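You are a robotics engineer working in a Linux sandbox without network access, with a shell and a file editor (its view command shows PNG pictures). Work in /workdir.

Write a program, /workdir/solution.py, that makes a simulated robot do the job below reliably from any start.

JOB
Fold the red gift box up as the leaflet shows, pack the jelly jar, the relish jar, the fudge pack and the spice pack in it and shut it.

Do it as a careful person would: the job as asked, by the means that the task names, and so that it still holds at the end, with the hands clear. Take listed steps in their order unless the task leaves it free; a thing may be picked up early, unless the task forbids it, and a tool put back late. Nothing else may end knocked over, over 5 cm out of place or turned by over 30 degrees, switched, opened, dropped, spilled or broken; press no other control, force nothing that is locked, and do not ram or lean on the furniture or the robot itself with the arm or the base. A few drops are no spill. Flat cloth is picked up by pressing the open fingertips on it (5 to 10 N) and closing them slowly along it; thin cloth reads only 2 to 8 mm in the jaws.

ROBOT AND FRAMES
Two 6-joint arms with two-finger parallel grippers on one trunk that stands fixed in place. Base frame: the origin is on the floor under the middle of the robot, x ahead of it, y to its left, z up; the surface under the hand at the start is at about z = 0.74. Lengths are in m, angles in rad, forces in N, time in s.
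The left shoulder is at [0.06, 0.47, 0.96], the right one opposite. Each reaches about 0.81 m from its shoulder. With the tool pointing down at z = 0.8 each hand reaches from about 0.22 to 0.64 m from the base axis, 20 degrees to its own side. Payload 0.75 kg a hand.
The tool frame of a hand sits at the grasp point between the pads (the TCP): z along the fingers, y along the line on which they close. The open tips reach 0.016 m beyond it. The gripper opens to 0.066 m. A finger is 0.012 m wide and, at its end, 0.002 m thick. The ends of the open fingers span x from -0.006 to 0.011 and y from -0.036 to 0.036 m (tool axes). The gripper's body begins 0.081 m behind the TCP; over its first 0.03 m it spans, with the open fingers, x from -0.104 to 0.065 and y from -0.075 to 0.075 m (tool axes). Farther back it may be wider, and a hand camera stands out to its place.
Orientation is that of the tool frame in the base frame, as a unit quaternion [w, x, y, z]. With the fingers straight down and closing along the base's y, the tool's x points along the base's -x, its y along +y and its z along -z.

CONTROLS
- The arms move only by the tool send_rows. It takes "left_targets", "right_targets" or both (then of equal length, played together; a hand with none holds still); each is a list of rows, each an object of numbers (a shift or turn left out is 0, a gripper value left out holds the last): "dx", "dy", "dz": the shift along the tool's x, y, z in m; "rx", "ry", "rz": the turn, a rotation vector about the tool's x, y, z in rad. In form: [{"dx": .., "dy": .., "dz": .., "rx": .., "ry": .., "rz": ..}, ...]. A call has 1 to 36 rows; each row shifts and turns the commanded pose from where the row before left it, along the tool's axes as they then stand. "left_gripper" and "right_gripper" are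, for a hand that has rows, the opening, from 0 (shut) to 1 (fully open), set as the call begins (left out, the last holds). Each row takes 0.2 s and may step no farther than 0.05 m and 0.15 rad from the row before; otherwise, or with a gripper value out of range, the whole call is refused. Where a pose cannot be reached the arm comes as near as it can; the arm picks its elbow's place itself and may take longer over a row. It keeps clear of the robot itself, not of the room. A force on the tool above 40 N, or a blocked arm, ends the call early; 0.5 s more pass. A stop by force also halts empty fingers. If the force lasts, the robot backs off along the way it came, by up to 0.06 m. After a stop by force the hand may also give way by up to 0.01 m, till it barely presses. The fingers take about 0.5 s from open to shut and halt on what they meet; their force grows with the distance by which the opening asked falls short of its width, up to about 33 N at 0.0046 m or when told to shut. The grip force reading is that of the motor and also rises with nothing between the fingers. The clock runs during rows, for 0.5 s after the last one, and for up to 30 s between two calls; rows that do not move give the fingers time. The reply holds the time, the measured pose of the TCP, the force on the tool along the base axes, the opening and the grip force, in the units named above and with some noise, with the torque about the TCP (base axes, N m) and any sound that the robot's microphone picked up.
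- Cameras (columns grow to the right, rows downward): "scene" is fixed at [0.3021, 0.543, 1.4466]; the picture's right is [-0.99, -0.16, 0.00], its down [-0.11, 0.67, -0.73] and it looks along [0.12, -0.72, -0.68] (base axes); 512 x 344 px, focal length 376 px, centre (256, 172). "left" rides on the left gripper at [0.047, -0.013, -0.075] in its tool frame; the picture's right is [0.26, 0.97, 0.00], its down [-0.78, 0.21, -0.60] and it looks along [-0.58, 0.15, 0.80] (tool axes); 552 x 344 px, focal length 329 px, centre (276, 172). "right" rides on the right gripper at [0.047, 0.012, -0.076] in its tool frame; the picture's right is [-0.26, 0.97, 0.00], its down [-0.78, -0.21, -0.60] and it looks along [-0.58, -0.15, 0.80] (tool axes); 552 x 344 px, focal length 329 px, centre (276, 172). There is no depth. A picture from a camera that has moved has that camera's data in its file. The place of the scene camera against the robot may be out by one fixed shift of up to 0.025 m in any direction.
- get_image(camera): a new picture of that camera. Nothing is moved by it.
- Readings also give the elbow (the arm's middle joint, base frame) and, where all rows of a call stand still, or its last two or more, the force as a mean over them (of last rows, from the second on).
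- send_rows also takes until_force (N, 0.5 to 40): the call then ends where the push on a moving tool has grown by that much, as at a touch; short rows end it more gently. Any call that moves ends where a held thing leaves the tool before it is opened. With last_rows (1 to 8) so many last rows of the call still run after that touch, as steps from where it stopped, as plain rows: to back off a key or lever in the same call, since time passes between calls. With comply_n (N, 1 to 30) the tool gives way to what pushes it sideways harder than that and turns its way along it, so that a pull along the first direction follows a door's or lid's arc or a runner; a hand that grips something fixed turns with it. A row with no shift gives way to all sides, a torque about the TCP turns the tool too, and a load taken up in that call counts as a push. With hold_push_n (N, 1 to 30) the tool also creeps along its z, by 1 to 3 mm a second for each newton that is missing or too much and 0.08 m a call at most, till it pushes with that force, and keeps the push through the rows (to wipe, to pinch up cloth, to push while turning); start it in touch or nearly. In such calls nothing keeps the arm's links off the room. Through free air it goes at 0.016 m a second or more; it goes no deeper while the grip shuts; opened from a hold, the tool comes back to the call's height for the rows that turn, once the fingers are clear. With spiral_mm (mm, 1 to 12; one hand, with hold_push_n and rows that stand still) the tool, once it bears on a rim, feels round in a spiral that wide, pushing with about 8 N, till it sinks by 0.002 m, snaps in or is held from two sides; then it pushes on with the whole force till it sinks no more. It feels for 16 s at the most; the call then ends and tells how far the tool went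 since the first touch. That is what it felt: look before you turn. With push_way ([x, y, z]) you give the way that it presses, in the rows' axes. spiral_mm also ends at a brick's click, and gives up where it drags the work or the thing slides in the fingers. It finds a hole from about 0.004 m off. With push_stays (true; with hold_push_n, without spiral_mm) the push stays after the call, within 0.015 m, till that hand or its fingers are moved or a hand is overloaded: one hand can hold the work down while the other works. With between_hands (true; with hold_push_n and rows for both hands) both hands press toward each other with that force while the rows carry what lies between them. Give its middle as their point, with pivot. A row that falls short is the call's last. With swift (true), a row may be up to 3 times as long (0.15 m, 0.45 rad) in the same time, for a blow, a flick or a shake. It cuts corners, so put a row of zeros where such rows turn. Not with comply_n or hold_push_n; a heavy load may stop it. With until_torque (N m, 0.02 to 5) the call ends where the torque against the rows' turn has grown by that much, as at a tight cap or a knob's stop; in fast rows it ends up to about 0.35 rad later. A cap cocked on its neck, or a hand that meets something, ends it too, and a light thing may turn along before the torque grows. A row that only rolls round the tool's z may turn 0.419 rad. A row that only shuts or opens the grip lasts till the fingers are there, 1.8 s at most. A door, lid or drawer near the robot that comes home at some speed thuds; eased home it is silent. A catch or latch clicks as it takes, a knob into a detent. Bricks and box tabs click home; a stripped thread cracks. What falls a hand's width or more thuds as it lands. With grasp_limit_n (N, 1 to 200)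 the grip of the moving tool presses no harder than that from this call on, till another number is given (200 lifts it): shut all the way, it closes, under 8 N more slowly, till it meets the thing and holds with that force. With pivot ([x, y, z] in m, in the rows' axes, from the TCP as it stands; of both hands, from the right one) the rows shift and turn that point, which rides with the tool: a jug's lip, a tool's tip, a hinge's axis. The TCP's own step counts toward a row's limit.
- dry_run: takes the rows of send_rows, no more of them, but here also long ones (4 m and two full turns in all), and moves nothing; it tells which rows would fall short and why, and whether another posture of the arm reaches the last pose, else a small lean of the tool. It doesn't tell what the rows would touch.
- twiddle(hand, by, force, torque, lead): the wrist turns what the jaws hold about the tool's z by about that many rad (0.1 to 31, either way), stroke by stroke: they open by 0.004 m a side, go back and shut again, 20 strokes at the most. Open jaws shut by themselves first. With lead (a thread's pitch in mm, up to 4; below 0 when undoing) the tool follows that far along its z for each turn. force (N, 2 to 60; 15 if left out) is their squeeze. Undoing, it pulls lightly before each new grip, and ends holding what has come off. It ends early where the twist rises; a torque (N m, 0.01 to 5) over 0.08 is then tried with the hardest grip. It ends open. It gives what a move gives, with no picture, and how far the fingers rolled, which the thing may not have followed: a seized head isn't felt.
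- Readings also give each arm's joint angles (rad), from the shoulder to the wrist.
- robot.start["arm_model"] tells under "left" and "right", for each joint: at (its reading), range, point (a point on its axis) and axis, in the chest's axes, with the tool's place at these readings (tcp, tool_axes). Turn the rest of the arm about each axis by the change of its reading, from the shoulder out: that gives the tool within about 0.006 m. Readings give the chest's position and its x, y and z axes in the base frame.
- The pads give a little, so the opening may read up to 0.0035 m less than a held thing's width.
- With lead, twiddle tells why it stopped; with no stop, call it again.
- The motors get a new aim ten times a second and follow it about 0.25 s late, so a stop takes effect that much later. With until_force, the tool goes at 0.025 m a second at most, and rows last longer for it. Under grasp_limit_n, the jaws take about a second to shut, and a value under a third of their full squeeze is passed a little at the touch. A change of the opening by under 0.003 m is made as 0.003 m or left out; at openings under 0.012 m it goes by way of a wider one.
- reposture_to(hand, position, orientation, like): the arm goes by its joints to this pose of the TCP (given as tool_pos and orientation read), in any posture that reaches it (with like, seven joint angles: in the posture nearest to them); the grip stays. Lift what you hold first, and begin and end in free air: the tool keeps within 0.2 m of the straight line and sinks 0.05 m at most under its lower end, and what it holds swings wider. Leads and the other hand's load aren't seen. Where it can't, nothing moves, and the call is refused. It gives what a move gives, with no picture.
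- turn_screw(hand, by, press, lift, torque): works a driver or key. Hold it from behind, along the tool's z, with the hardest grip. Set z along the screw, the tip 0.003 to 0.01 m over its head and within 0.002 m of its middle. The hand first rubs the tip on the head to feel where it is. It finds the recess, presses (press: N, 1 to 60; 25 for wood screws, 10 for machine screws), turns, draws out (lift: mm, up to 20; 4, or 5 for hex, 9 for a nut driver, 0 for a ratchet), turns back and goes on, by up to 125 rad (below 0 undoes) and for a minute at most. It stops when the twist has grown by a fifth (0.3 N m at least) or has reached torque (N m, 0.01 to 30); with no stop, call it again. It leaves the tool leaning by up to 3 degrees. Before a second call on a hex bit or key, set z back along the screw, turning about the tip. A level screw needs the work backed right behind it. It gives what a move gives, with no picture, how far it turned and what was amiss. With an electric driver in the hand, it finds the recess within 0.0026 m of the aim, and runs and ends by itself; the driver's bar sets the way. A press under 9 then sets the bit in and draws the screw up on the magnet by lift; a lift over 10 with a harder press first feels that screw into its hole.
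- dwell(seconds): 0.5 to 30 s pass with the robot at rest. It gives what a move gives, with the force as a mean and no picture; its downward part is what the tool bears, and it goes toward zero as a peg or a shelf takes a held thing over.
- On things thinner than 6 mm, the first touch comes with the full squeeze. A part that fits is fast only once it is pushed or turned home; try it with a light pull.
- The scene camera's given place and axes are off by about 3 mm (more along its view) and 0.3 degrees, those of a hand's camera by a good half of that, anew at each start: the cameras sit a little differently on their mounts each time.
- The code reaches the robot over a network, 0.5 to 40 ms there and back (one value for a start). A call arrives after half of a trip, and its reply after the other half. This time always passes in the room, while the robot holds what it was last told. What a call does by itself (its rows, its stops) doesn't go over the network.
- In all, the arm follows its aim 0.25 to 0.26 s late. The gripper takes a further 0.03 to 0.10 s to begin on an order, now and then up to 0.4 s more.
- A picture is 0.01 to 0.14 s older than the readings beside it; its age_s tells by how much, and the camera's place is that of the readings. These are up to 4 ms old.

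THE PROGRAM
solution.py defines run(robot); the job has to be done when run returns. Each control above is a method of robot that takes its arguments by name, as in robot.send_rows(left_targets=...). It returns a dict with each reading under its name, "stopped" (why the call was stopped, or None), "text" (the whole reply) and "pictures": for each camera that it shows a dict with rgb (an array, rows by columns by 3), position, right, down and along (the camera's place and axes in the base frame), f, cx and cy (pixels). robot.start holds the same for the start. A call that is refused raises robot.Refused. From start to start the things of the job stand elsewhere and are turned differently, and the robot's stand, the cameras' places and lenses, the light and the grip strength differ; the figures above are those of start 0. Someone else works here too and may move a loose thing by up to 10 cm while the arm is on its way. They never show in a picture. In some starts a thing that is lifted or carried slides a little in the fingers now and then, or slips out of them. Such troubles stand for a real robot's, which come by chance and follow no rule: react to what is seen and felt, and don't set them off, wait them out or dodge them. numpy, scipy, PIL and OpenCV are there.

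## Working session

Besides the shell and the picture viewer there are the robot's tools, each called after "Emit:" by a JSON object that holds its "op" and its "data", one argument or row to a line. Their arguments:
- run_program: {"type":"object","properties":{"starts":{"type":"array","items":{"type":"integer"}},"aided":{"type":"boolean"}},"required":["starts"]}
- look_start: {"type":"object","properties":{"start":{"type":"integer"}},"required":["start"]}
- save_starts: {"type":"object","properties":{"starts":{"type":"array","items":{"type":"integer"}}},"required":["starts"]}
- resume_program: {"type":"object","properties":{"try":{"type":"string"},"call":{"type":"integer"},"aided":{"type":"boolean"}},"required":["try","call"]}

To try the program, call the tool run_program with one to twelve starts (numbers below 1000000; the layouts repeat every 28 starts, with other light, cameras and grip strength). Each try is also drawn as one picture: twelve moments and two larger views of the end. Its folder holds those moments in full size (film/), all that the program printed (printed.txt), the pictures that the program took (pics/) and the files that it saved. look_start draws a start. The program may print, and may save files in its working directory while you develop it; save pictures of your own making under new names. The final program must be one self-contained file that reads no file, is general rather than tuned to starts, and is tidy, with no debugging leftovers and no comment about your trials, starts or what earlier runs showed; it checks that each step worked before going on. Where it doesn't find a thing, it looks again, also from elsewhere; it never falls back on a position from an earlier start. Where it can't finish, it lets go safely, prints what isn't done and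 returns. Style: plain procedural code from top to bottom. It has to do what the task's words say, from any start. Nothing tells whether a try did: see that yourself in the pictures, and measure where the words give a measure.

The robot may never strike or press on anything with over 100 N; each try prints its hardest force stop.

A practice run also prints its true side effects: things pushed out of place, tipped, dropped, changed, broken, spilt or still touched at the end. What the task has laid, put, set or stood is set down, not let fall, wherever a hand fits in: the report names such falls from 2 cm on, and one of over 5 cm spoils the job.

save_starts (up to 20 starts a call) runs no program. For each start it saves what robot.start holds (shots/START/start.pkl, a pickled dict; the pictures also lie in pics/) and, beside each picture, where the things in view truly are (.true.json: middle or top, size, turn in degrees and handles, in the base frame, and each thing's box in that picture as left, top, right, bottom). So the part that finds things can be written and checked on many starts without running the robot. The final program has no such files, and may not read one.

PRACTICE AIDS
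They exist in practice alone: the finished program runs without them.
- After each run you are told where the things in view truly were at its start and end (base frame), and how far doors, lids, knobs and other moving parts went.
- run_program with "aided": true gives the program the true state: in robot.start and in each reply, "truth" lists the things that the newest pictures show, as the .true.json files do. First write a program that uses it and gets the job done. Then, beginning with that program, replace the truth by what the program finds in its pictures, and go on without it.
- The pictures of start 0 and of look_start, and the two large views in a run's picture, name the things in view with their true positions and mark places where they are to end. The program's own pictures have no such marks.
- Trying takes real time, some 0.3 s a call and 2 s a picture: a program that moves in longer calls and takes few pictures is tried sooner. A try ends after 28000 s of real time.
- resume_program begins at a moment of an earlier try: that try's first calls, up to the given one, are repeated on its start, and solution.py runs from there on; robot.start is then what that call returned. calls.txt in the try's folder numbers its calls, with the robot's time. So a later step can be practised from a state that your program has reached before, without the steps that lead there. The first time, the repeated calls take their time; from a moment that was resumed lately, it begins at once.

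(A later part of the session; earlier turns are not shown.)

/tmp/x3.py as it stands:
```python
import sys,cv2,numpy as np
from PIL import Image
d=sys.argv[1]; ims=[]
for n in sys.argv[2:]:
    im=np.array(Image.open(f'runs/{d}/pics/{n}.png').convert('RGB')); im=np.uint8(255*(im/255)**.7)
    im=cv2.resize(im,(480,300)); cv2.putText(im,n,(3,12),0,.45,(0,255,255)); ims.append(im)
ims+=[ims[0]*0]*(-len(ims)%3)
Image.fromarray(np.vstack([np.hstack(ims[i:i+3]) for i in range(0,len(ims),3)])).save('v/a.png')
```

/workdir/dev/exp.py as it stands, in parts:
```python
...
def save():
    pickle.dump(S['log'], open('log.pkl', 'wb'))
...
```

```bash
cd /workdir; python3 /tmp/x3.py 078_start118 240_scene 241_right 243_scene 244_right 256_scene 257_right 263_scene 264_left 265_right 270_scene 271_right; tail -70 runs/078_start118/calls.txt | cut -c1-150
```

```text
227 449.2 s get_image
228 452.3 s send_rows
229 453.3 s send_rows
230 454.8 s send_rows
231 455.8 s send_rows
232 460.9 s send_rows
233 461.0 s get_image
234 461.0 s get_image
235 461.1 s get_image
236 464.8 s send_rows
237 467.0 s send_rows
238 468.3 s send_rows
239 470.1 s send_rows
240 470.1 s get_image
241 470.1 s get_image
242 472.2 s send_rows
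243 476.2 s send_rows
244 478.0 s send_rows
245 479.7 s send_rows
246 480.8 s send_rows
247 482.2 s send_rows
248 483.6 s send_rows
249 484.3 s send_rows
250 485.8 s send_rows
251 487.5 s send_rows
252 488.6 s send_rows
253 490.2 s send_rows
254 493.3 s send_rows
255 495.6 s send_rows
256 496.9 s send_rows
257 500.1 s send_rows
258 502.3 s send_rows
259 503.7 s send_rows
260 506.8 s send_rows
261 508.1 s send_rows
262 509.5 s send_rows
263 512.6 s send_rows
264 514.6 s send_rows
265 516.0 s send_rows
266 519.1 s send_rows
267 520.8 s send_rows
268 522.2 s send_rows
269 525.4 s send_rows
270 526.7 s send_rows
271 528.0 s send_rows
272 531.2 s send_rows
273 532.9 s send_rows
274 534.3 s send_rows
275 537.4 s send_rows
276 539.2 s send_rows
277 540.5 s send_rows
278 543.7 s send_rows
279 545.0 s send_rows
280 546.4 s send_rows
281 549.5 s send_rows
282 551.8 s send_rows
283 553.1 s send_rows
284 556.3 s send_rows
285 558.5 s send_rows
286 559.9 s send_rows
287 563.0 s send_rows
288 564.4 s send_rows
289 565.3 s send_rows
290 567.0 s send_rows
291 568.0 s send_rows
292 569.5 s send_rows
293 570.5 s send_rows
294 574.5 s send_rows
295 575.4 s send_rows
296 577.7 s send_rows
```

View /workdir/v/a.png

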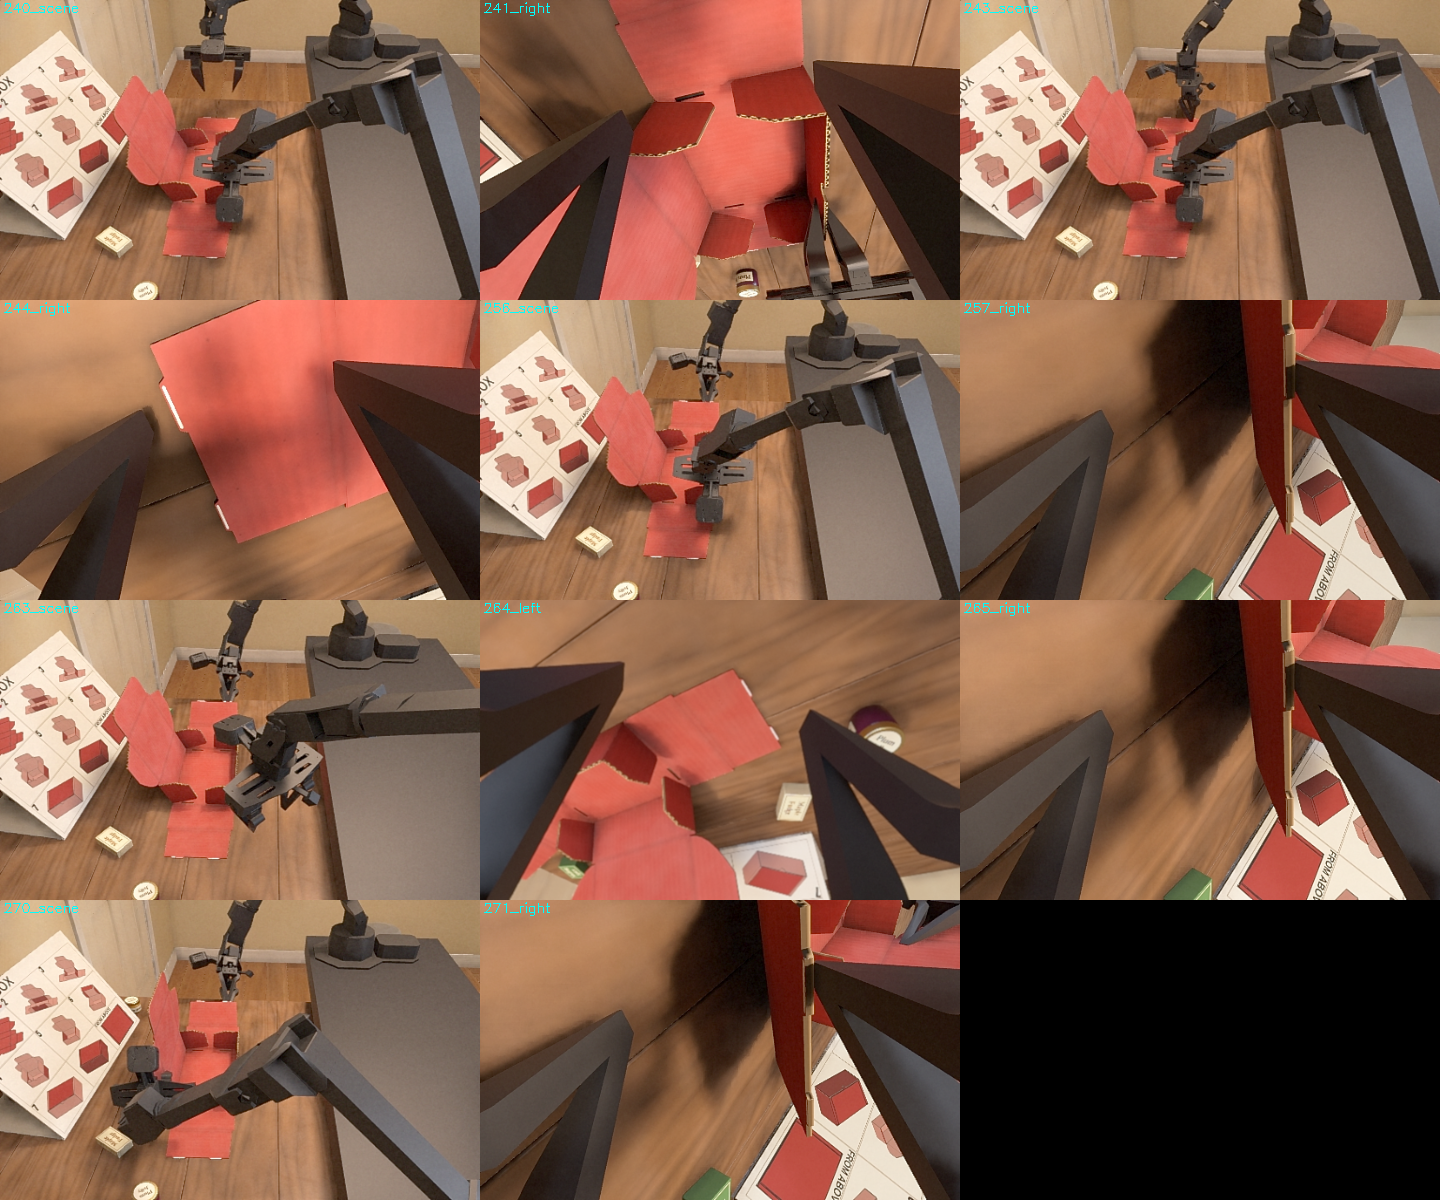

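```bash
cd /workdir; python3 -c "
from PIL import Image
import numpy as np
ims=[Image.open('runs/078_start118/film/'+n).convert('RGB') for n in ('10_496s.png','11_578s.png')]
print([i.size for i in ims])
W=Image.new('RGB',(sum(i.size[0] for i in ims),ims[0].size[1]));x=0
for i in ims: W.paste(i,(x,0)); x+=i.size[0]
W.save('v/b.png')
"; cat src/a_arm.py
```

```text
[(640, 400), (640, 400)]
"""Folds the roll-end gift box, packs two jars and two packs in it and shuts it.

Box frame: the origin is under the middle of the floor, u points to the lid, v to the left, z up.
Moves for one hand are written with w, the distance toward that hand's own side, so they serve both.
"""
import re

from collections import defaultdict

import cv2
import numpy as np
from scipy.fft import irfft2, rfft2
from scipy.spatial import cKDTree
from scipy.spatial.transform import Rotation

HANDS = ('left', 'right')
SIDE = {'left': 1, 'right': -1}
OTHER = {'left': 'right', 'right': 'left'}
TABLE = 0.74
JOINTS = [0, 1, 3, 4, 5, 6]
FRICTION_LAG = np.array([2.8, 12, 0, 6, 2.8, 3, 3.3]) / 1000
STIFFNESS = np.array([70, 315, 300, 60, 115, 30])
FULL_GAP = 0.066
TIP = np.array([0.0038, 0, 0.016])
DOWN = np.array([0, 0, -1.0])

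arm = {'left': {}, 'right': {}}
sounds = []
box = {'origin': None, 'axes': None, 'angles': {}}


class Stuck(Exception):
    """A step could not be done."""


# ---------------------------------------------------------------- geometry

def turn(vector):
    return cv2.Rodrigues(np.asarray(vector, float))[0]


def turn_between(R0, R1):
    return Rotation.from_matrix(R0.T @ R1).as_rotvec()


def unit(vector):
    return np.asarray(vector, float) / np.linalg.norm(vector)


def axes_from(z, y):
    z = unit(z)
    y = unit(y - z * np.dot(y, z))
    return np.column_stack([np.cross(y, z), y, z])


def yawed(degrees):
    return turn([0, 0, np.radians(degrees)])


def sin(degrees):
    return np.sin(np.radians(degrees))


def cos(degrees):
    return np.cos(np.radians(degrees))


def lean(hand, ahead, inward, yaw=0):
    """Tool axes: pointing down and so many degrees ahead and inward, the hand's back yawed inward."""
    side = SIDE[hand]
    return axes_from([sin(ahead) / cos(ahead), -side * sin(inward) / cos(inward), -1], yawed(-side * yaw)[:, 1])


def at_tip(point, R, finger=0.0):
    """Tool pose that puts the fingertip lying `finger` along the tool's y at a point."""
    return np.asarray(point, float) - R @ (TIP + [0, finger, 0]), R


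def in_box(hand, point, R, finger=0.0):
    """Like at_tip, for (u, w, z) and axes in the box frame; finger > 0 is the one on the hand's own side."""
    side = SIDE[hand]
    return at_tip(box['origin'] + box['axes'] @ (np.array(point) * [1, side, 1]), box['axes'] @ R, side * finger)


# ---------------------------------------------------------------- arms

def forward(hand, q):
    """Tool position and axes, and a point and the direction of each joint's axis."""
    model = arm[hand]['model']
    R, shift, points, axes = np.eye(3), arm[hand]['chest'], [], []
    for j in JOINTS:
        axis, point = unit(model['axis'][j]), np.array(model['point'][j])
        points.append(R @ point + shift)
        axes.append(R @ axis)
        step = turn(axis * (q[j] - model['at'][j]))
        R, shift = R @ step, shift + R @ (point - step @ point)
    return R @ model['tcp'] + shift, R @ arm[hand]['tool_axes'], np.array(points), np.array(axes)


def joint_limits(hand, margin):
    low, high = np.array(arm[hand]['model']['range']).T
    return np.minimum(low + margin, high), np.maximum(high - margin, low)


def inverse(hand, pose, q):
    """Joint angles near q for a tool pose, and the distance by which they miss it."""
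    q = np.array(q, float)
    low, high = (limits[JOINTS] for limits in joint_limits(hand, 0.03))
    for _ in range(60):
        p, R, points, axes = forward(hand, q)
        miss = np.r_[pose[0] - p, 0.2 * R @ turn_between(R, pose[1])]
        if np.linalg.norm(miss) < 2e-5:
            break
        J = np.hstack([np.cross(axes, p - points), 0.2 * axes]).T
        for _ in range(2):
            step = J.T @ np.linalg.solve(J @ J.T + 1e-5 * np.eye(6), miss)
            J = J * np.where(step > 0, q[JOINTS] < high, q[JOINTS] > low)
        q[JOINTS] = np.clip(q[JOINTS] + step * 0.3 / max(0.3, np.abs(step).max()), low, high)
    return q, np.linalg.norm(miss)


def posture(hand, pose, slack=0.001):
    """Joint angles for a pose with the elbow up and the wrist bent down; None if there are none."""
    for roll in (0.0, 1.8, -1.8):
        q, miss = inverse(hand, pose, [0.7, 0.4, 0, 1.3, 0, 1.2, roll])
        if miss < slack and q[5] > 0 and abs(q[4]) < 2.3:
            return q
    return None


def read_pose(hand):
    reading = arm[hand]['reading']
    return np.array(reading['tool_pos']), Rotation.from_quat(np.roll(reading['orientation'], -1)).as_matrix()


def true_pose(hand):
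    """The read pose, corrected by the joint offsets found with the hand's camera."""
    q = np.array(arm[hand]['reading']['joint angles'])
    p, R = forward(hand, q + arm[hand]['offsets'])[:2]
    return read_pose(hand)[0] + p - forward(hand, q)[0], R


def gap(hand):
    return arm[hand]['reading']['finger_gap']


def take_readings(reply):
    sounds.extend(['click'] * reply.get('text', '').count('click'))
    for hand in HANDS:
        for name in ('tool_pos', 'orientation', 'joint angles', 'finger_gap', 'wrist_force'):
            if f'{hand}_{name}' in reply:
                arm[hand]['reading'][name] = reply[f'{hand}_{name}']


def anchor(hand):
    """Takes the hand's next rows from where it is read to be; for a hand that touches nothing."""
    state = arm[hand]
    q = inverse(hand, read_pose(hand), state['reading']['joint angles'])[0]
    state.update(q=q + state['offsets'], aim=q + state['offsets'], push=np.zeros(3),
                 command=forward(hand, q + FRICTION_LAG * state['way'])[:2])


def restart_from_reading(hand):
    arm[hand].update(way=np.zeros(7), goal=true_pose(hand))
    anchor(hand)


def set_up(robot):
    for hand in HANDS:
        model = robot.start['arm_model'][hand]
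        arm[hand].update(model=model, chest=np.array(robot.start['chest position']), reading={}, offsets=np.zeros(7),
                         tool_axes=Rotation.from_matrix(np.array(model['tool_axes']).T).as_matrix(), mount=np.zeros(6))
    take_readings(robot.start)
    for hand in HANDS:
        restart_from_reading(hand)


def line(start, end, step=0.035):
    rotation = turn_between(start[1], end[1])
    count = int(np.ceil(max(np.linalg.norm(end[0] - start[0]) / step, np.linalg.norm(rotation) / 0.12, 1)))
    return [(start[0] + (end[0] - start[0]) * s, start[1] @ turn(rotation * s)) for s in np.arange(1, count + 1) / count]


def through(hand, poses, step=0.035, start=None):
    """Rows of poses along straight lines through the given ones."""
    rows = [start or arm[hand]['goal']]
    for pose in poses:
        rows += line(rows[-1], pose, step)
    return rows[1:]


def swing(hand, pose, start=None):
    """Rows of poses along a straight line, the wrist turning the way that its joints allow."""
    start = start or arm[hand]['goal']
    q0, q1 = inverse(hand, start, arm[hand]['q'])[0], posture(hand, pose)
    if q1 is None:
        q1 = posture(hand, pose, 0.025)
    if q1 is None:
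        raise Stuck(f'the {hand} hand cannot reach {np.round(pose[0], 2)}')
    shares = np.linspace(0, 1, 61)
    fine = [(start[0] + (pose[0] - start[0]) * s, forward(hand, q0 + (q1 - q0) * s)[1]) for s in shares]
    cost = np.cumsum([0] + [max(np.linalg.norm(b[0] - a[0]) / 0.04, np.linalg.norm(turn_between(a[1], b[1])) / 0.12, 1e-6)
                            for a, b in zip(fine, fine[1:])])
    marks = np.interp(np.linspace(0, cost[-1], int(np.ceil(cost[-1])) + 1)[1:-1], cost, shares)
    return [(start[0] + (pose[0] - start[0]) * s, forward(hand, q0 + (q1 - q0) * s)[1]) for s in marks] + [pose]


def rows_for(hand, poses, pushes):
    """Rows for true poses: the joint offsets are taken out, and the joints' friction and give under the push are led."""
    state, rows = arm[hand], []
    for pose, push in zip(poses, pushes):
        q = inverse(hand, pose, state['q'])[0]
        points, axes = forward(hand, q)[2:]
        aim = q.copy()
        aim[JOINTS] += np.cross(axes, pose[0] + pose[1] @ TIP - points) @ push / STIFFNESS
        state['way'] = np.clip(state['way'] + (aim - state['aim']) / 0.0015, -1, 1)
        p0, R0 = state['command']
        p, R = forward(hand, np.clip(aim - state['offsets'] + FRICTION_LAG * state['way'], *joint_limits(hand, 0.005)))[:2]
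        shift, rotation = R0.T @ (p - p0), turn_between(R0, R)
        share = min(1, 0.0495 / (np.linalg.norm(shift) + 1e-9), 0.149 / (np.linalg.norm(rotation) + 1e-9))
        rows.append(dict(zip(('dx', 'dy', 'dz', 'rx', 'ry', 'rz'), (share * np.r_[shift, rotation]).tolist())))
        state.update(q=q, aim=aim, goal=pose, push=push, command=(p0 + R0 @ shift * share, R0 @ turn(rotation * share)))
    return rows


def drive(robot, paths, gaps=None, pushes=None, carrying=False, easing=False, **options):
    """Plays rows of poses for one hand or both, with the given finger gaps. True unless it was stopped.
    A hand's push is the force that it is to exert: one for each row, or one that it takes up over the first three.
    It goes on where card has merely slid off a finger and, when easing, with less push after any stop."""
    count = max(len(poses) for poses in paths.values())
    forces = {}
    for hand in paths:
        push, held = np.array((pushes or {}).get(hand, (0, 0, 0)), float), arm[hand]['push']
        forces[hand] = list(push) if push.ndim == 2 else [held + (push - held) * share for share in np.linspace(0, 1, min(count, 3) + 1)[1:]]
    first, stops = 0, 0
    while first < count:
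        call, part = dict(options), slice(first, min(count, first + 36))
        for hand, poses in paths.items():
            call[hand + '_targets'] = rows_for(hand, (poses + poses[-1:] * count)[part], (forces[hand] + forces[hand][-1:] * count)[part])
            if gaps and hand in gaps:
                call[hand + '_gripper'] = float(np.clip(gaps[hand] / FULL_GAP, 0, 1))
        reply = robot.send_rows(**call)
        take_readings(reply)
        if reply['stopped'] or 'reach' in reply['text']:
            for hand in paths:
                restart_from_reading(hand)
        if reply['stopped']:
            for hand in set(HANDS) - set(paths):
                renew_push(robot, hand)
        row = re.search(r'row (\d+)' + ('' if easing else '.*left the tool'), reply['stopped'] or '')
        if row and not carrying and stops < 3:
            first, stops = first + int(row[1]) - 1, stops + 1
            forces = {hand: [force - 4 * easing * force.any() * DOWN for force in forces[hand]] for hand in paths}
        elif reply['stopped']:
            return False
        else:
            first = part.stop
    return True


def renew_push(robot, hand):
    """A stop makes both hands go slack: the one that stood still takes up its push again."""
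    push = arm[hand]['push']
    restart_from_reading(hand)
    if push.any():
        move(robot, hand, [arm[hand]['goal']] * 4, push=push)


def move(robot, hand, poses, opening=None, step=0.035, push=(0, 0, 0), **options):
    return drive(robot, {hand: through(hand, poses, step)}, None if opening is None else {hand: opening}, {hand: push}, **options)


def shifted(pose, shift):
    return pose[0] + shift, pose[1]


def raised(pose, height):
    return shifted(pose, [0, 0, height])


def wait(robot, seconds):
    take_readings(robot.dwell(seconds=seconds))


def drawn_back(pose, distance):
    return shifted(pose, -distance * pose[1][:, 2])
```

View /workdir/v/b.png

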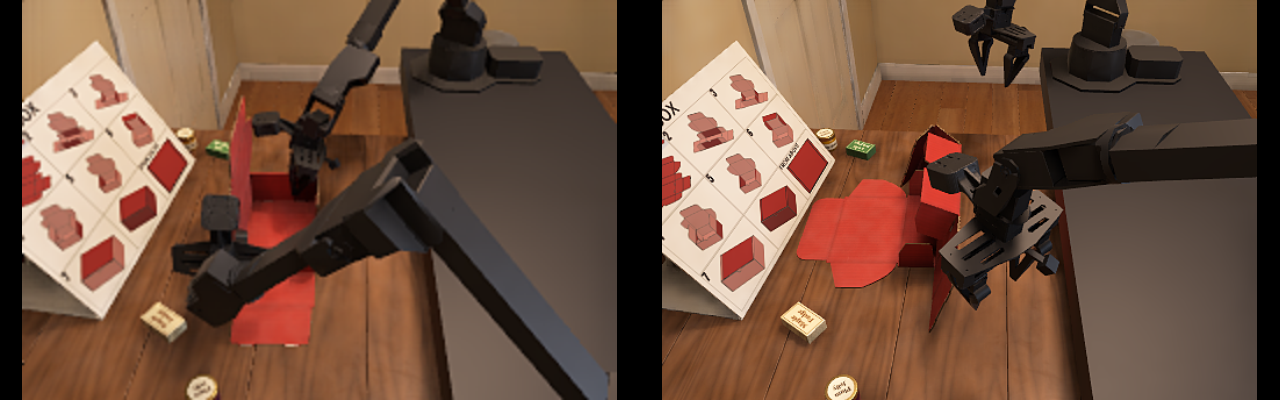

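```bash
cd /workdir; cat dev/mock2.py; cat dev/mk.py; cat src/z_dev.py; cat runs/078_start112/pics/497_scene.json | head -c 900; echo; cat runs/078_start112/pics/498_right.json | head -c 900; ls shots | tr '\n' ' '
```

```text
"""Offline dry run of the whole dev solution on a layout: reach, joint steps, clearances."""
import sys, json, pickle, numpy as np
exec(open('/workdir/solution.py').read())
frame=axes_from
exec(open('/workdir/dev/geo.py').read())
N=int(sys.argv[1]); WHAT=sys.argv[2] if len(sys.argv)>2 else 'all'
def parts(h):
    o=hand_parts(h,*arm[h]['goal'],gap(h))
    pts=forward(h,arm[h]['q'])[2]; o['fore']=cyl(pts[2],pts[4],0.035); o['upper']=cyl(pts[1],pts[2],0.045); return o
def panels(angles=None):
    pl=placements(box['origin'],box['axes'],box['angles'] if angles is None else angles)
    return {n:np.vstack([face(n,pl,0),face(n,pl,CARD)]) for n in PANELS}
def item_hulls():
    o={}
    for n,it in items.items():
        if n==M.get('held'): continue
        s=SIZES[n]
        o[n]=cyl(it['place'],it['place']+[0,0,s[2]],s[0]/2) if 'jar' in n else boxpts((-s[0]/2,s[0]/2),(-s[1]/2,s[1]/2),(0,s[2]))@yawed(it['yaw']).T+it['place']
    return o
M=dict(time=0,last=None)
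def drive(robot,paths,gaps=None,pushes=None,**o):
    n=max(len(p) for p in paths.values()); M['time']+=0.2*n+0.5; who=[f.name for f in traceback.extract_stack()[-5:-1]]
    for h in gaps or {}:
        arm[h]['reading']['finger_gap']=gaps[h]
        if gaps[h]==0 and who[-2]=='pick': M['held']=M['name']; M['hh']=h; arm[h]['reading']['finger_gap']=SIZES[M['name']][1]
        if gaps[h]==0 and who[-2]=='pinch': arm[h]['reading']['finger_gap']=0.002
        if who[-2]=='set_down':
            p,R=arm[h]['goal']; items[M['held']]=dict(items[M['held']],place=np.r_[(p+R@PAD)[:2],TABLE],yaw=np.degrees(np.arctan2(R[1,1],R[0,1]))+90); M['held']=None
    if who[-2]=='lock_side': sounds.append('click')
    worst={}
    def w(k,v): worst[k]=min(worst.get(k,(999,)),v)
    for i in range(n):
        for h,ps in paths.items():
            pose=ps[min(i,len(ps)-1)]; q,miss=inverse(h,pose,arm[h]['q'])
            if miss>0.001: w((h,'UNREACHABLE',''),(-round(miss*1000),i))
            if np.abs(q-arm[h]['q']).max()>0.45: w((h,'JUMP',''),(-round(np.abs(q-arm[h]['q']).max()*100),i))
            if abs(q[5])<0.15: w((h,'q5',''),(round(abs(q[5])*100),i))
            low,high=np.array(arm[h]['model']['range']).T; mg=np.minimum(q-low,high-q); mg[2]=9
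            if mg.min()<0.1: w((h,'lim%d'%mg.argmin(),''),(round(mg.min()*100),i))
            arm[h].update(q=q,goal=pose); arm[h]['reading'].update({'joint angles':q,'tool_pos':forward(h,q)[0],'wrist_force':[0,0,20]})
        P={h:parts(h) for h in HANDS}; found=[('hands',)+c for c in clear(P['left'],P['right'],0.012)]
        B=panels(M['angles'](i/max(n-1,1)) if M.get('angles') else None); I=item_hulls()
        for h in paths:
            body={k:v for k,v in P[h].items() if k[:2] not in('f+','f-')}
            found+=[(h,)+c for c in clear(P[h],{'plat':PLAT},0.008)]
            found+=[(h,k,'table',round((v[:,2].min()-TABLE)*1000)) for k,v in body.items() if v[:,2].min()<TABLE+0.006]
            found+=[(h,)+c for c in clear(P[h] if 'travel' in who or M.get('stage') else body,B,0.005)]
            found+=[(h,)+c for c in clear(P[h],I,0.003)]
            if M.get('held') and h==M['hh']:
                p,R=arm[h]['goal']; c=p+R@PAD; s=SIZES[M['held']]; c=c-[0,0,0.022 if 'jar' in M['held'] else 0.013]
                H={'held':cyl(c,c+[0,0,s[2]],s[0]/2) if 'jar' in M['held'] else boxpts((-s[0]/2,s[0]/2),(-s[1]/2,s[1]/2),(0,s[2]))@yawed(np.degrees(np.arctan2(R[1,1],R[0,1]))+90).T+c}
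                found+=[(h,)+c for c in clear(H,{**I,**{k:v for k,v in B.items() if k!='floor'}},0.004)]
        for f in found: w(f[:3],(f[3],i))
    M['angles']=None
    if worst: print('   ? %s %d rows'%('>'.join(x for x in who if x not in('<lambda>','g','move')),n),'; '.join('%s %s/%s %d@%d'%(k[0][0],abbr(k[1]),abbr(k[2]),*v) for k,v in worst.items()))
    return True
class Fake:
    Refused=KeyboardInterrupt
    def __init__(s): s.start=pickle.load(open('/workdir/shots/%d/start.pkl'%N,'rb'))
    def dwell(s,seconds): M['time']+=seconds; return {}
robot=Fake(); set_up(robot)
anchor=lambda h:None; moving=lambda f:M.update(angles=f); snap=lambda *a:None; take_view=lambda r,c:dict(camera=c,red=np.zeros((344,552),np.float32),clear=np.ones((344,552),np.float32),place=box['origin']+[0,0,.5],axes=np.diag([1.,-1,-1]),f=300,centre=np.array([276,172])); measure=lambda *a:1
true_pose=lambda h:arm[h]['goal']
def say(l,*a):
    if 'took' in l or 'drew' in l or 'sought' in l: print('%.0fs'%M['time'],l,a)
def mark(l): print('%.0fs =='%M['time'],l)
def look(robot,hands,*d):
    if 'front' in d and box['angles'].get('front')==12: box['angles']['front']=26
    for h in HANDS:
        if h+' inner' in d and box['angles'].get(h+' inner')==7: box['angles'][h+' inner']=25
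    if 'right outer' in d and M.get('dropped')==1: box['angles']['right outer']=15
    if 'right outer' in d: M['dropped']=M.get('dropped',0)+1
    for n in CREASES: box['angles'].setdefault(n,0)
    return box['angles']
def find_box(robot,*d): views_from(robot,LOOKOUTS[:1]); return look(robot,[],*d)
def see_item(robot,hand,name,around,span=0): M['name']=name; return dict(items[name]) if span==0 else None
def seek_item(robot,name):
    views_from(robot,SEARCH[3:0:-1]); h=hand_for(name); items[name]['place']=items[name]['place']+0.055*unit([0.3,SIDE[h]*table[h][0],TABLE]-items[name]['place'])
t=json.load(open('/workdir/shots/%d/pics/000_scene.true.json'%N)); t=t['things'] if isinstance(t,dict) else t
for c in ('left','right'):
    u=json.load(open('/workdir/shots/%d/pics/000_%s.true.json'%(N,c))); t+=u['things'] if isinstance(u,dict) else u
note({'truth':t})
for n in SIZES:
    items[n]=thing(n,np.r_[TRUTH[n]['centre'][:2],TABLE],TRUTH[n]['yaw']) if n in TRUTH else thing(n,np.array([0.45,0.2,TABLE]),0)
o,B=truth_box(); box.update(origin=o,axes=B,angles=dict.fromkeys(CREASES,0))
for h in HANDS:
    used=max([0.235]+[SIDE[h]*i['place'][1] for i in items.values()]); table[h]=used,(used+0.035 if h=='right' and N in(6,8,10,12,13,19,24) else 0.45)
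table['leaflet']=np.array([[1.1,0,TABLE]])
print('start',N,np.round(o[:2],3),round(box_yaw()),*['%s %.2f %.2f'%(n[:3],*i['place'][:2]) for n,i in items.items()])
try:
    views_from(robot,SURVEY+SEARCH[:4] if WHAT=='all' else SEARCH[3:4]); mark('survey')
    M['stage']=1; clear_table(robot); M['stage']=0; print('parked',*['%s %.2f %.2f %.0f'%(n[:3],*i['place'][:2],i['yaw']) for n,i in items.items()])
    if WHAT=='all': fold_tray(robot)
    else:
        find_box(robot); square_up(robot,FLAT_PLACE,on_blank)
        box['origin']=np.array([0.43,0,TABLE]); box['angles'].update({'front':89,'back':90,**{h+n:90 for h in HANDS for n in(' outer',' top',' inner',' front ear',' back ear')}})
    M['stage']=1; pack_all(robot); M['stage']=0
    if WHAT=='all': shut_lid(robot)
except Stuck as e: print('STUCK',e)
mark('end')
import sys, glob, pickle, base64, re
# mk.py final | mk.py dev [mark run ...]   (env EXTRA: code appended)
import os
files=sorted(glob.glob('/workdir/src/*.py'))
if sys.argv[1]=='final':
    src=''.join(open(f).read() for f in files if 'z_dev' not in f)
    open('/workdir/solution.py','w').write(''.join(l for l in src.splitlines(True) if not l.rstrip().endswith('#dev')))
    sys.exit()
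src=''.join(open(f).read() for f in files); blob=None
if len(sys.argv)>2:
    ms=[]
    for pre in sys.argv[3:]:
        for d in sorted(glob.glob(f'/workdir/runs/{pre}*')):
            m=pickle.load(open(d+'/marks.pkl','rb')).get(sys.argv[2])
            if m: ms.append(m); print('resume',d.split('/')[-1],m['calls'])
    blob=base64.b64encode(pickle.dumps(ms)).decode()
open('/workdir/solution.py','w').write(src+'\nRESUME = %r\nFROM = %r\n'%(blob,sys.argv[2] if blob else None)+os.environ.get('EXTRA','')+'\n')
os.system('python3 /workdir/dev/chk.py')

# ================= development wrapper
import pickle, base64, time, copy, traceback, collections
np.set_printoptions(precision=4, suppress=True, linewidth=200)
TRUTH, DEV = {}, dict(calls=0, clock=0, seen=[], log=[], moves=[], marks={}, text=[], skip=None, bias=(np.zeros(3), np.eye(3)), fix=False)
SHORT = {'red gift box': 'floor', 'front wall': 'front', 'back wall': 'back', 'tuck flap': 'tuck'}
def short(n):
    n = n.replace('red gift box ', ''); n = SHORT.get(n, n)
    return n.replace('outer wall', 'outer').replace('inner wall', 'inner').replace('wall top', 'top').replace('lid wing', 'wing')
def abbr(n): return ''.join(w[0] for w in n.split()) if ' ' in n else n
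def out(*a): DEV['text'].append(' '.join(map(str, a)))
def note(r):
    t = r.get('truth') or []
    if isinstance(t, dict): t = t['things']
    for x in t: TRUTH[short(x['name'])] = x
    DEV['seen'] = [short(x['name']) for x in t]
    DEV['clock'] = r.get('clock', DEV['clock'])
def mind(): return copy.deepcopy(dict(arm=arm, box=box, items=items, table=table, wood=wood, scene_error=scene_error, truth=TRUTH, bias=DEV['bias'], calls=DEV['calls']))
def recall(m):
    for k in ('arm', 'box', 'items', 'table', 'wood'): globals()[k].clear(); globals()[k].update(copy.deepcopy(m[k]))
    scene_error[:] = m['scene_error']; DEV.update(calls=m['calls'], bias=m['bias']); TRUTH.update(m['truth'])
class Spy:
    def __init__(self, robot):
        self.robot = robot; self.start = robot.start; self.Refused = robot.Refused; note(robot.start)
    def __getattr__(self, name):
        def call(**k):
            r = getattr(self.robot, name)(**k); DEV['calls'] += 1; note(r)
            if name == 'get_image':
                DEV['log'].append(dict(mind(), n=DEV['calls'], cam=k['camera'], pic=dict(r['pictures'][k['camera']], rgb=cv2.imencode('.png', r['pictures'][k['camera']]['rgb'])[1]), seen=list(DEV['seen']), by=[f.name for f in traceback.extract_stack()[-7:-1]]))
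            else:
                DEV['moves'].append(dict(n=DEV['calls'], r={a: b for a, b in r.items() if a not in ('pictures', 'truth', 'text')}, cmd={h: copy.deepcopy(arm[h]['command']) for h in HANDS}, goal={h: copy.deepcopy(arm[h]['goal']) for h in HANDS}, way={h: arm[h]['way'].copy() for h in HANDS}, off={h: arm[h]['offsets'].copy() for h in HANDS}))
                extra = [l for l in r['text'].split('\n') if not l.startswith(('left_', 'right_', 'chest', 'clock', 'left joints', 'right joints', 'stops so far'))]
                if extra and name != 'dwell': out('   ! call', DEV['calls'], [f.name for f in traceback.extract_stack()[-5:-2]], str(extra)[:200])
            return r
        return call
def tip_in_box(hand, finger=0.0):
    p, R = true_pose(hand)
    side = SIDE[hand]
    return box['axes'].T @ (p + R @ (TIP + [0, side * finger, 0]) - box['origin']) * [1, side, 1]
def state():
    b = TRUTH.get('floor')
    if not b: return '~ ' + ' '.join('%s=%.0f' % (abbr(n), a) for n, a in box['angles'].items() if abs(a) > 2)
    s = ' '.join('%s=%.0f%s' % (abbr(n), TRUTH[n]['now'], '' if n in DEV['seen'] else '?') for n in PANELS if n in TRUTH and abs(TRUTH[n].get('now', 0)) > 1.5 and not (abs(TRUTH[n]['now'] - 90) < 2.6 and n.split()[-1] in ('ear', 'outer', 'front', 'back')) and not (n.split()[-1] in ('top', 'inner') and box['angles'].get('left outer', 0) > 85))
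    return s + ' | %.0f %.0f %.0f y%.0f t%s%s' % (*np.array(b['centre']) * 1000, b['yaw'] + 90, b['tilt'], '' if 'floor' in DEV['seen'] else '?')
def say(label, hand=None, finger=0.0):
    if not DEV['skip']: out('%d %.0fs' % (DEV['calls'], DEV['clock']), label, *([np.round(tip_in_box(hand, finger) * 1000, 1), 'g%.1f' % (gap(hand) * 1000), np.round(arm[hand]['reading']['wrist_force'])] if hand else []), state())
def truth_box():
    b = TRUTH['floor']; yaw = (b['yaw'] + 180) % 180 - 90
    return np.array([*b['centre'][:2], TABLE]), yawed(yaw)
def box_error():
    o, B = truth_box(); d, t = DEV['bias']
    return np.r_[(box['origin'] - o - d)[:2] * 1000, np.degrees(turn_between(t @ B, box['axes'])[2])]
def cheat():
    o, B = truth_box(); d, turned = DEV['bias']
    box.update(origin=o + d, axes=turned @ B); box['angles'].update({n: TRUTH[n].get('now', 0) for n in CREASES if n in TRUTH})
def mark(name):
    if DEV['skip']:
        if name == DEV['skip']:
            DEV['skip'] = None; start = DEV['start']
            recall(min(pickle.loads(base64.b64decode(RESUME)), key=lambda m: sum(np.abs(np.array(m['arm'][h]['reading']['joint angles']) - start[h + '_joint angles']).sum() for h in HANDS if h + '_joint angles' in start)))
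        return
    DEV['marks'][name] = mind(); say('== ' + name)
def moving(f): pass
def snap(robot, *cams):
    for c in cams:
        if DEV.get('snaps', True): robot.get_image(camera=c)
def skippable(name):
    f = globals()[name]
    globals()[name] = lambda *a, **k: collections.defaultdict(lambda: 90) if DEV['skip'] else f(*a, **k)
def watched(name):
    f = globals()[name]
    def g(robot, *a):
        doubtful = [x for x in a if isinstance(x, str) and x in CREASES]
        try: return f(robot, *a)
        finally:
            if 'floor' in TRUTH:
                e = box_error(); d = {n: box['angles'].get(n, 0) - TRUTH[n].get('now', 0) for n in CREASES if n in TRUTH}
                bad = np.abs(e[:2]).max() > 4 or abs(e[2]) > 2.5 or any(abs(d.get(n, 0)) > 12 for n in doubtful)
                out('   %s %d %s share %.2f err' % ('BAD' if bad else 'see', DEV['calls'], name, DEV.get('share', 0)), np.round(e, 1), ' '.join('%s%s%+.0f' % ('*' * (n in doubtful), abbr(n), x) for n, x in d.items() if abs(x) > 6 or n in doubtful))
                if bad and DEV['fix']: cheat()
            else: out('   see %d %s share %.2f' % (DEV['calls'], name, DEV.get('share', 0)), np.round(box['origin'][:2] * 1000), '%.1f' % box_yaw(), ' '.join('%s=%.0f' % (abbr(n), box['angles'][n]) for n in doubtful))
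    globals()[name] = g
def item_error(name, it):
    t = TRUTH[name]
    return np.round(np.r_[(it['place'] - DEV['bias'][0] - t['centre'])[:2] * 1000, 0 if 'jar' in name else (it['yaw'] - t['yaw'] + 90) % 180 - 90], 1)
_measure, _survey, _see_item, _run = measure, survey, see_item, run
def measure(*a):
    DEV['share'] = _measure(*a); return DEV['share']
def survey(robot):
    t = time.process_time(); _survey(robot)
    if 'floor' in TRUTH:
        o, B = truth_box(); DEV['bias'] = box['origin'] - o, box['axes'] @ B.T
        out('bias', np.round(DEV['bias'][0] * 1000, 1), np.degrees(turn_between(B, box['axes'])[2]).round(2), 'cpu %.1f' % (time.process_time() - t), 'items', *[item_error(n, items[n]) for n in SIZES])
    out('table', np.round(table['left'], 3), np.round(table['right'], 3), 'leaflet', np.round(table['leaflet'][table['leaflet'][:, 0].argmin()], 3), 'scene', np.round(scene_error * 1000, 1))
    for h in HANDS: out('   ', np.round(arm[h]['offsets'][JOINTS] * 1000), np.round(arm[h]['mount'] * 1000, 1))
def see_item(robot, hand, name, *a):
    r = _see_item(robot, hand, name, *a)
    out('   item %d %s %.2f' % (DEV['calls'], name, DEV['score']), r and (item_error(name, r) if name in TRUTH else np.round(r['place'], 3)), *([np.round(np.array(TRUTH[name]['centre']) * 1000), TRUTH[name].get('tilt')] if name in TRUTH else []))
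    return r
for _n in ('look', 'find_box'): watched(_n)
for _n in 'set_up survey clear_table find_box square_up fold_wall fold_ears let_go raise_side go_home look hold_back lean_back_wall lock_side seat_side roll_side pack hold_tuck fold_wing hold_wall crease_tuck'.split(): skippable(_n)
def run(robot):
    robot = Spy(robot); DEV.update(skip=FROM, start=robot.start)
    try:
        _run(robot)
    except Exception:
        out(traceback.format_exc()); print(traceback.format_exc()[-400:])
    finally:
        say('END')
        pickle.dump(DEV['marks'], open('marks.pkl', 'wb')); pickle.dump(DEV['moves'], open('moves.pkl', 'wb')); pickle.dump(robot.start, open('start.pkl', 'wb'))
        pickle.dump(DEV['log'], open('log.pkl', 'wb')); open('dev.txt', 'w').write('\n'.join(DEV['text']) + '\n')
{"position": [-0.1774, 0.8606, 1.9334], "right": [-0.77, -0.6381, 0.0], "down": [-0.4613, 0.5567, -0.6908], "along": [0.4408, -0.5319, -0.723], "f": 472.6, "cx": 256.0, "cy": 172.0, "age_s": 0.102}
{"position": [0.2498, -0.3005, 0.9916], "right": [-0.4909, 0.8686, 0.0676], "down": [0.6499, 0.3134, 0.6924], "along": [0.5802, 0.3838, -0.7183], "f": 328.6, "cx": 276.0, "cy": 172.0, "age_s": 0.116}0 1 10 11 12 13 14 15 16 17 18 19 2 20 21 22 23 24 25 26 27 3 4 5 6 7 8 9 
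```

```bash
cd /workdir; sed -n '/^def take_view/,/^def /p' src/b_see.py; sed -n '/^def measure/,$p' src/b_see.py; grep -n '^def \|^[a-z_]* = ' src/b_see.py src/c_find.py
```

```text
def take_view(robot, camera):
    """A picture with its camera's place, the colour of each pixel, and where the robot hides the view."""
    view = plain_view(robot.get_image(camera=camera)['pictures'][camera])
    if camera not in wood:
        wood[camera] = wood_colour(view)
    colour = view['rgb'] / np.float32(wood[camera])
    view.update(camera=camera, light=colour.mean(2), tint=np.log((colour[..., 1] + 0.05) / (colour[..., 0] + 0.05)),
                blue=np.log((colour[..., 2] + 0.05) / (colour[..., 1] + 0.05)))
    dark = (view['rgb'].max(2) < 45) & (view['red'] < 0.15) & (view['red'] > -0.08)
    if camera in HANDS:
        p, R = read_pose(camera)
        fingers = np.zeros(dark.shape, np.uint8)
        for side in (1, -1):
            pixels = project(view, ((FINGER + [0, gap(camera) / 2, 0]) * [1, side, 1]) @ R.T + p)
            cv2.fillConvexPoly(fingers, cv2.convexHull(np.int32(pixels)), 1)
        hidden = cv2.dilate(cv2.morphologyEx(np.uint8(dark), cv2.MORPH_OPEN, disc(7)), disc(7)) | cv2.dilate(fingers, disc(25))
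        q = np.array(arm[camera]['reading']['joint angles'])
        p, R = forward(camera, q)[:2]
        view.update(q=q, on_tool=(R.T @ (view['place'] - p), R.T @ view['axes']))
        place_camera(view)
    else:
        grey = (view['tint'] > PALE) & (view['red'] > -0.07) & (colour[..., 0] < 1.25)
        hidden = cv2.dilate(cv2.morphologyEx(np.uint8(dark | grey), cv2.MORPH_OPEN, disc(5)), disc(7))
        nudge(view, scene_error)
    view.update(clear=np.float32(1 - hidden), rgb=np.uint8(view['rgb'] + 0.5))
    return view


def place_camera(view):
src/b_see.py:7:def mirrored(points, along, across):
src/b_see.py:11:def both_sides(half):
src/b_see.py:15:def blank_panels():
src/b_see.py:38:def edge_samples(outline):
src/b_see.py:53:def hangs_on(name, crease):
src/b_see.py:57:def placements(origin, axes, angles):
src/b_see.py:69:def face(name, placed, z=CARD / 2):
src/b_see.py:73:def box_panels(**angles):
src/b_see.py:82:wood = {}
src/b_see.py:83:scene_error = np.zeros(6)
src/b_see.py:86:def project(view, points):
src/b_see.py:91:def sample(image, pixels):
src/b_see.py:96:def grid(middle, span, cell):
src/b_see.py:102:def disc(size):
src/b_see.py:106:def plain_view(picture):
src/b_see.py:113:def wood_colour(view):
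src/b_see.py:120:def nudge(view, error):
src/b_see.py:124:def take_view(robot, camera):
src/b_see.py:152:def place_camera(view):
src/b_see.py:161:def shown(view, image, points):
src/b_see.py:168:def paint(mask, view, polygon):
src/b_see.py:180:def facing(view, name, placed):
src/b_see.py:186:def silhouette(view, placed):
src/b_see.py:193:def telling(view, placed):
src/b_see.py:204:def red_votes(view):
src/b_see.py:208:def rim(view, placed):
src/b_see.py:224:def seek_edges(view, pixels, normals, reach):
src/b_see.py:238:def rim_errors(view, placed, reach):
src/b_see.py:250:def motions_about(point):
src/b_see.py:255:def robust_step(J, errors, reach, state, spread):
src/b_see.py:265:def shift_box(step):
src/b_see.py:269:def rough_box(views, yaws):
src/b_see.py:289:def rough_crease(views, name):
src/b_see.py:300:def fit_box(views, doubtful=(), slack=(0.015, 0.06), camera_slack=None):
src/b_see.py:331:def fit_arms(views, reaches):
src/c_find.py:7:items = {}
src/c_find.py:8:table = {}
src/c_find.py:11:def thing(name, place, yaw, tipped=False):
src/c_find.py:16:def outside(item, points):
src/c_find.py:23:def cylinder(radius, *heights):
src/c_find.py:31:def part_colours(view, name):
src/c_find.py:48:def part_shapes(name, yaw, tipped, eye, cell):
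src/c_find.py:62:def unhidden(view):
src/c_find.py:67:def level_colours(view, name, points, cell, close):
src/c_find.py:76:def trust(view, points):
src/c_find.py:80:def match(views, name, around, span, tipped):
src/c_find.py:108:def likely_places(views, name, around, span):
src/c_find.py:119:def best_match(name, found):
src/c_find.py:125:def stances(name):
src/c_find.py:129:def locate(views, name, around, span):
src/c_find.py:134:def yellowness(views, place):
src/c_find.py:142:def find_items(views):
src/c_find.py:154:def map_table(views):
src/c_find.py:187:def lookout(hand, x, w, z, *angles):
src/c_find.py:191:def rest_pose(hand):
src/c_find.py:195:def views_from(robot, places, hands=HANDS):
src/c_find.py:203:def survey(robot):
src/c_find.py:229:def measure(views, doubtful):
src/c_find.py:237:def look(robot, hands, *doubtful):
src/c_find.py:243:def find_box(robot, *doubtful):
```

Emit:
{"op": "save_starts", "data": {
  "starts": [111,112,118,117]
}}

```text
shots/111: start.pkl, pics/000_scene.true.json, pics/000_right.true.json, pics/000_left.true.json
shots/112: start.pkl, pics/000_scene.true.json, pics/000_right.true.json, pics/000_left.true.json
shots/118: start.pkl, pics/000_scene.true.json, pics/000_right.true.json, pics/000_left.true.json
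shots/117: start.pkl, pics/000_scene.true.json, pics/000_right.true.json, pics/000_left.true.json
```

```bash
cd /workdir; sed -n '440,480p' runs/078_start112/calls.txt | tr '\n' ';'; echo; ls runs/078_start112/pics | grep png | wc -l; grep -c get_image runs/078_start112/calls.txt; ls runs/078_start112/pics | grep png | head -8;  ls runs/078_start112/pics | grep png | tail -22 | tr '\n' ' '; head -12 runs/078_start112/calls.txt; sed -n '/^def lookout/,$p' src/c_find.py; sed -n '/^def plain_view/,/^def wood/p' src/b_see.py
```

```text
440 828.7 s get_image;441 828.8 s get_image;442 829.6 s send_rows;443 835.0 s send_rows;444 836.5 s send_rows;445 838.4 s send_rows;446 841.8 s send_rows;447 843.2 s send_rows;448 847.2 s send_rows;449 859.7 s dwell;450 861.4 s send_rows;451 864.8 s send_rows;452 864.8 s get_image;453 864.9 s get_image;454 870.4 s send_rows;455 872.1 s send_rows;456 875.7 s send_rows;457 882.2 s dwell;458 883.7 s send_rows;459 884.7 s send_rows;460 886.2 s send_rows;461 890.6 s send_rows;462 890.6 s get_image;463 890.6 s get_image;464 892.1 s send_rows;465 896.8 s send_rows;466 899.5 s send_rows;467 901.7 s send_rows;468 903.2 s send_rows;469 904.6 s send_rows;470 906.3 s send_rows;471 907.8 s send_rows;472 909.3 s send_rows;473 910.8 s send_rows;474 912.2 s send_rows;475 913.5 s send_rows;476 917.0 s dwell;477 919.2 s send_rows;478 924.1 s send_rows;479 925.1 s send_rows;480 926.4 s send_rows;
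151
148
000_left.png
000_right.png
000_scene.png
002_left.png
003_right.png
006_left.png
007_right.png
009_left.png
462_right.png 469_scene.png 470_right.png 474_left.png 475_right.png 476_scene.png 487_scene.png 488_left.png 497_scene.png 498_right.png 518_left.png 519_right.png 520_scene.png 542_left.png 543_right.png 544_scene.png 566_left.png 567_right.png 568_scene.png 590_left.png 591_right.png 592_scene.png 1 3.6 s send_rows
2 3.6 s get_image
3 3.7 s get_image
4 5.7 s send_rows
5 5.7 s get_image
6 5.7 s get_image
7 7.7 s send_rows
8 7.8 s get_image
9 7.8 s get_image
10 10.2 s send_rows
11 10.2 s get_image
12 10.3 s get_image
def lookout(hand, x, w, z, *angles):
    return np.array([x, SIDE[hand] * w, z]), lean(hand, *angles)


def rest_pose(hand):
    return lookout(hand, *LOOKOUTS[0])


def views_from(robot, places, hands=HANDS):
    views = []
    for place in places:
        travel(robot, {hand: lookout(hand, *place) for hand in hands}, dict.fromkeys(hands, FULL_GAP), 0.14)
        views += [take_view(robot, hand) for hand in hands]
    return views


def survey(robot):
    """Finds the blank and, with it as a target, where the hands and the cameras truly are; then all the rest."""
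    views = views_from(robot, SURVEY)
    for more in (LOOKOUTS, None):
        box.update(origin=np.array([0.3, 0, TABLE]), axes=np.eye(3), angles=dict.fromkeys(CREASES, 0))
        rough_box(views[:4], range(-60, 61, 2))
        fit_arms(views[:4], (40, 40, 25, 12))
        if fit_arms(views, (40, 25, 12, 8, 5, 4, 3)) > 0.55:
            break
        if not more:
            raise Stuck('the flat box is not to be found')
        views = views_from(robot, SURVEY[:2] + more + SURVEY[2:])
    for hand in HANDS:
        anchor(hand)
        arm[hand]['goal'] = true_pose(hand)
    scene, blank = take_view(robot, 'scene'), dict(box)
    scene_error[:] = fit_box([scene], slack=(1e-5, 1e-5), camera_slack=(0.015, 0.005))[1]
    box.update(blank)
    for places in (SEARCH[:4], SEARCH[4:]):
        views += views_from(robot, places) + [take_view(robot, 'scene')]
        if find_items(views + [scene]):
            map_table(views + [scene])
            return
    raise Stuck('not all four things are to be found')


def measure(views, doubtful):
    """Fits the box to the views, the doubtful creases at any angle. Gives the share of its rim that fits."""
    share = fit_box(views)[0]
    for name in doubtful:
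        rough_crease(views, name)
    return fit_box(views, doubtful)[0] if doubtful else share


def look(robot, hands, *doubtful):
    """Follows the box with the scene camera and those of the given hands. Gives the creases' angles."""
    measure([take_view(robot, camera) for camera in ('scene', *hands)], doubtful)
    return box['angles']


def find_box(robot, *doubtful):
    """Finds the box, wherever it has got to, with both hands out of the way. Gives the creases' angles."""
    expected = dict(box, angles=dict(box['angles']))
    for place in LOOKOUTS:
        views = views_from(robot, [place]) + [take_view(robot, 'scene')]
        fits = []
        for afresh in (False, True):
            box.update(expected, angles=dict(expected['angles']))
            if afresh:
                rough_box(views, range(-42, 43, 3))
            fits.append((measure([dict(view) for view in views], doubtful), dict(box)))
            if fits[0][0] > 0.8:
                break
        share, best = max(fits, key=lambda fit: fit[0])
        DEV['share'] = share  #dev
        if share > 0.55:
            box.update(best)
            return box['angles']
    raise Stuck('the box is not to be found in the shape that it should have')
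def plain_view(picture):
    rgb = cv2.GaussianBlur(picture['rgb'].astype(np.float32), (0, 0), 0.8)
    axes = Rotation.from_matrix(np.column_stack([picture['right'], picture['down'], picture['along']])).as_matrix()
    return dict(rgb=rgb, place=np.array(picture['position']), axes=axes, f=picture['f'], centre=np.array([picture['cx'], picture['cy']]) - 0.5,
                red=(rgb[..., 0] - 2 * rgb[..., 1] + rgb[..., 2]) / (rgb.sum(2) + 30))


def wood_colour(view):
```

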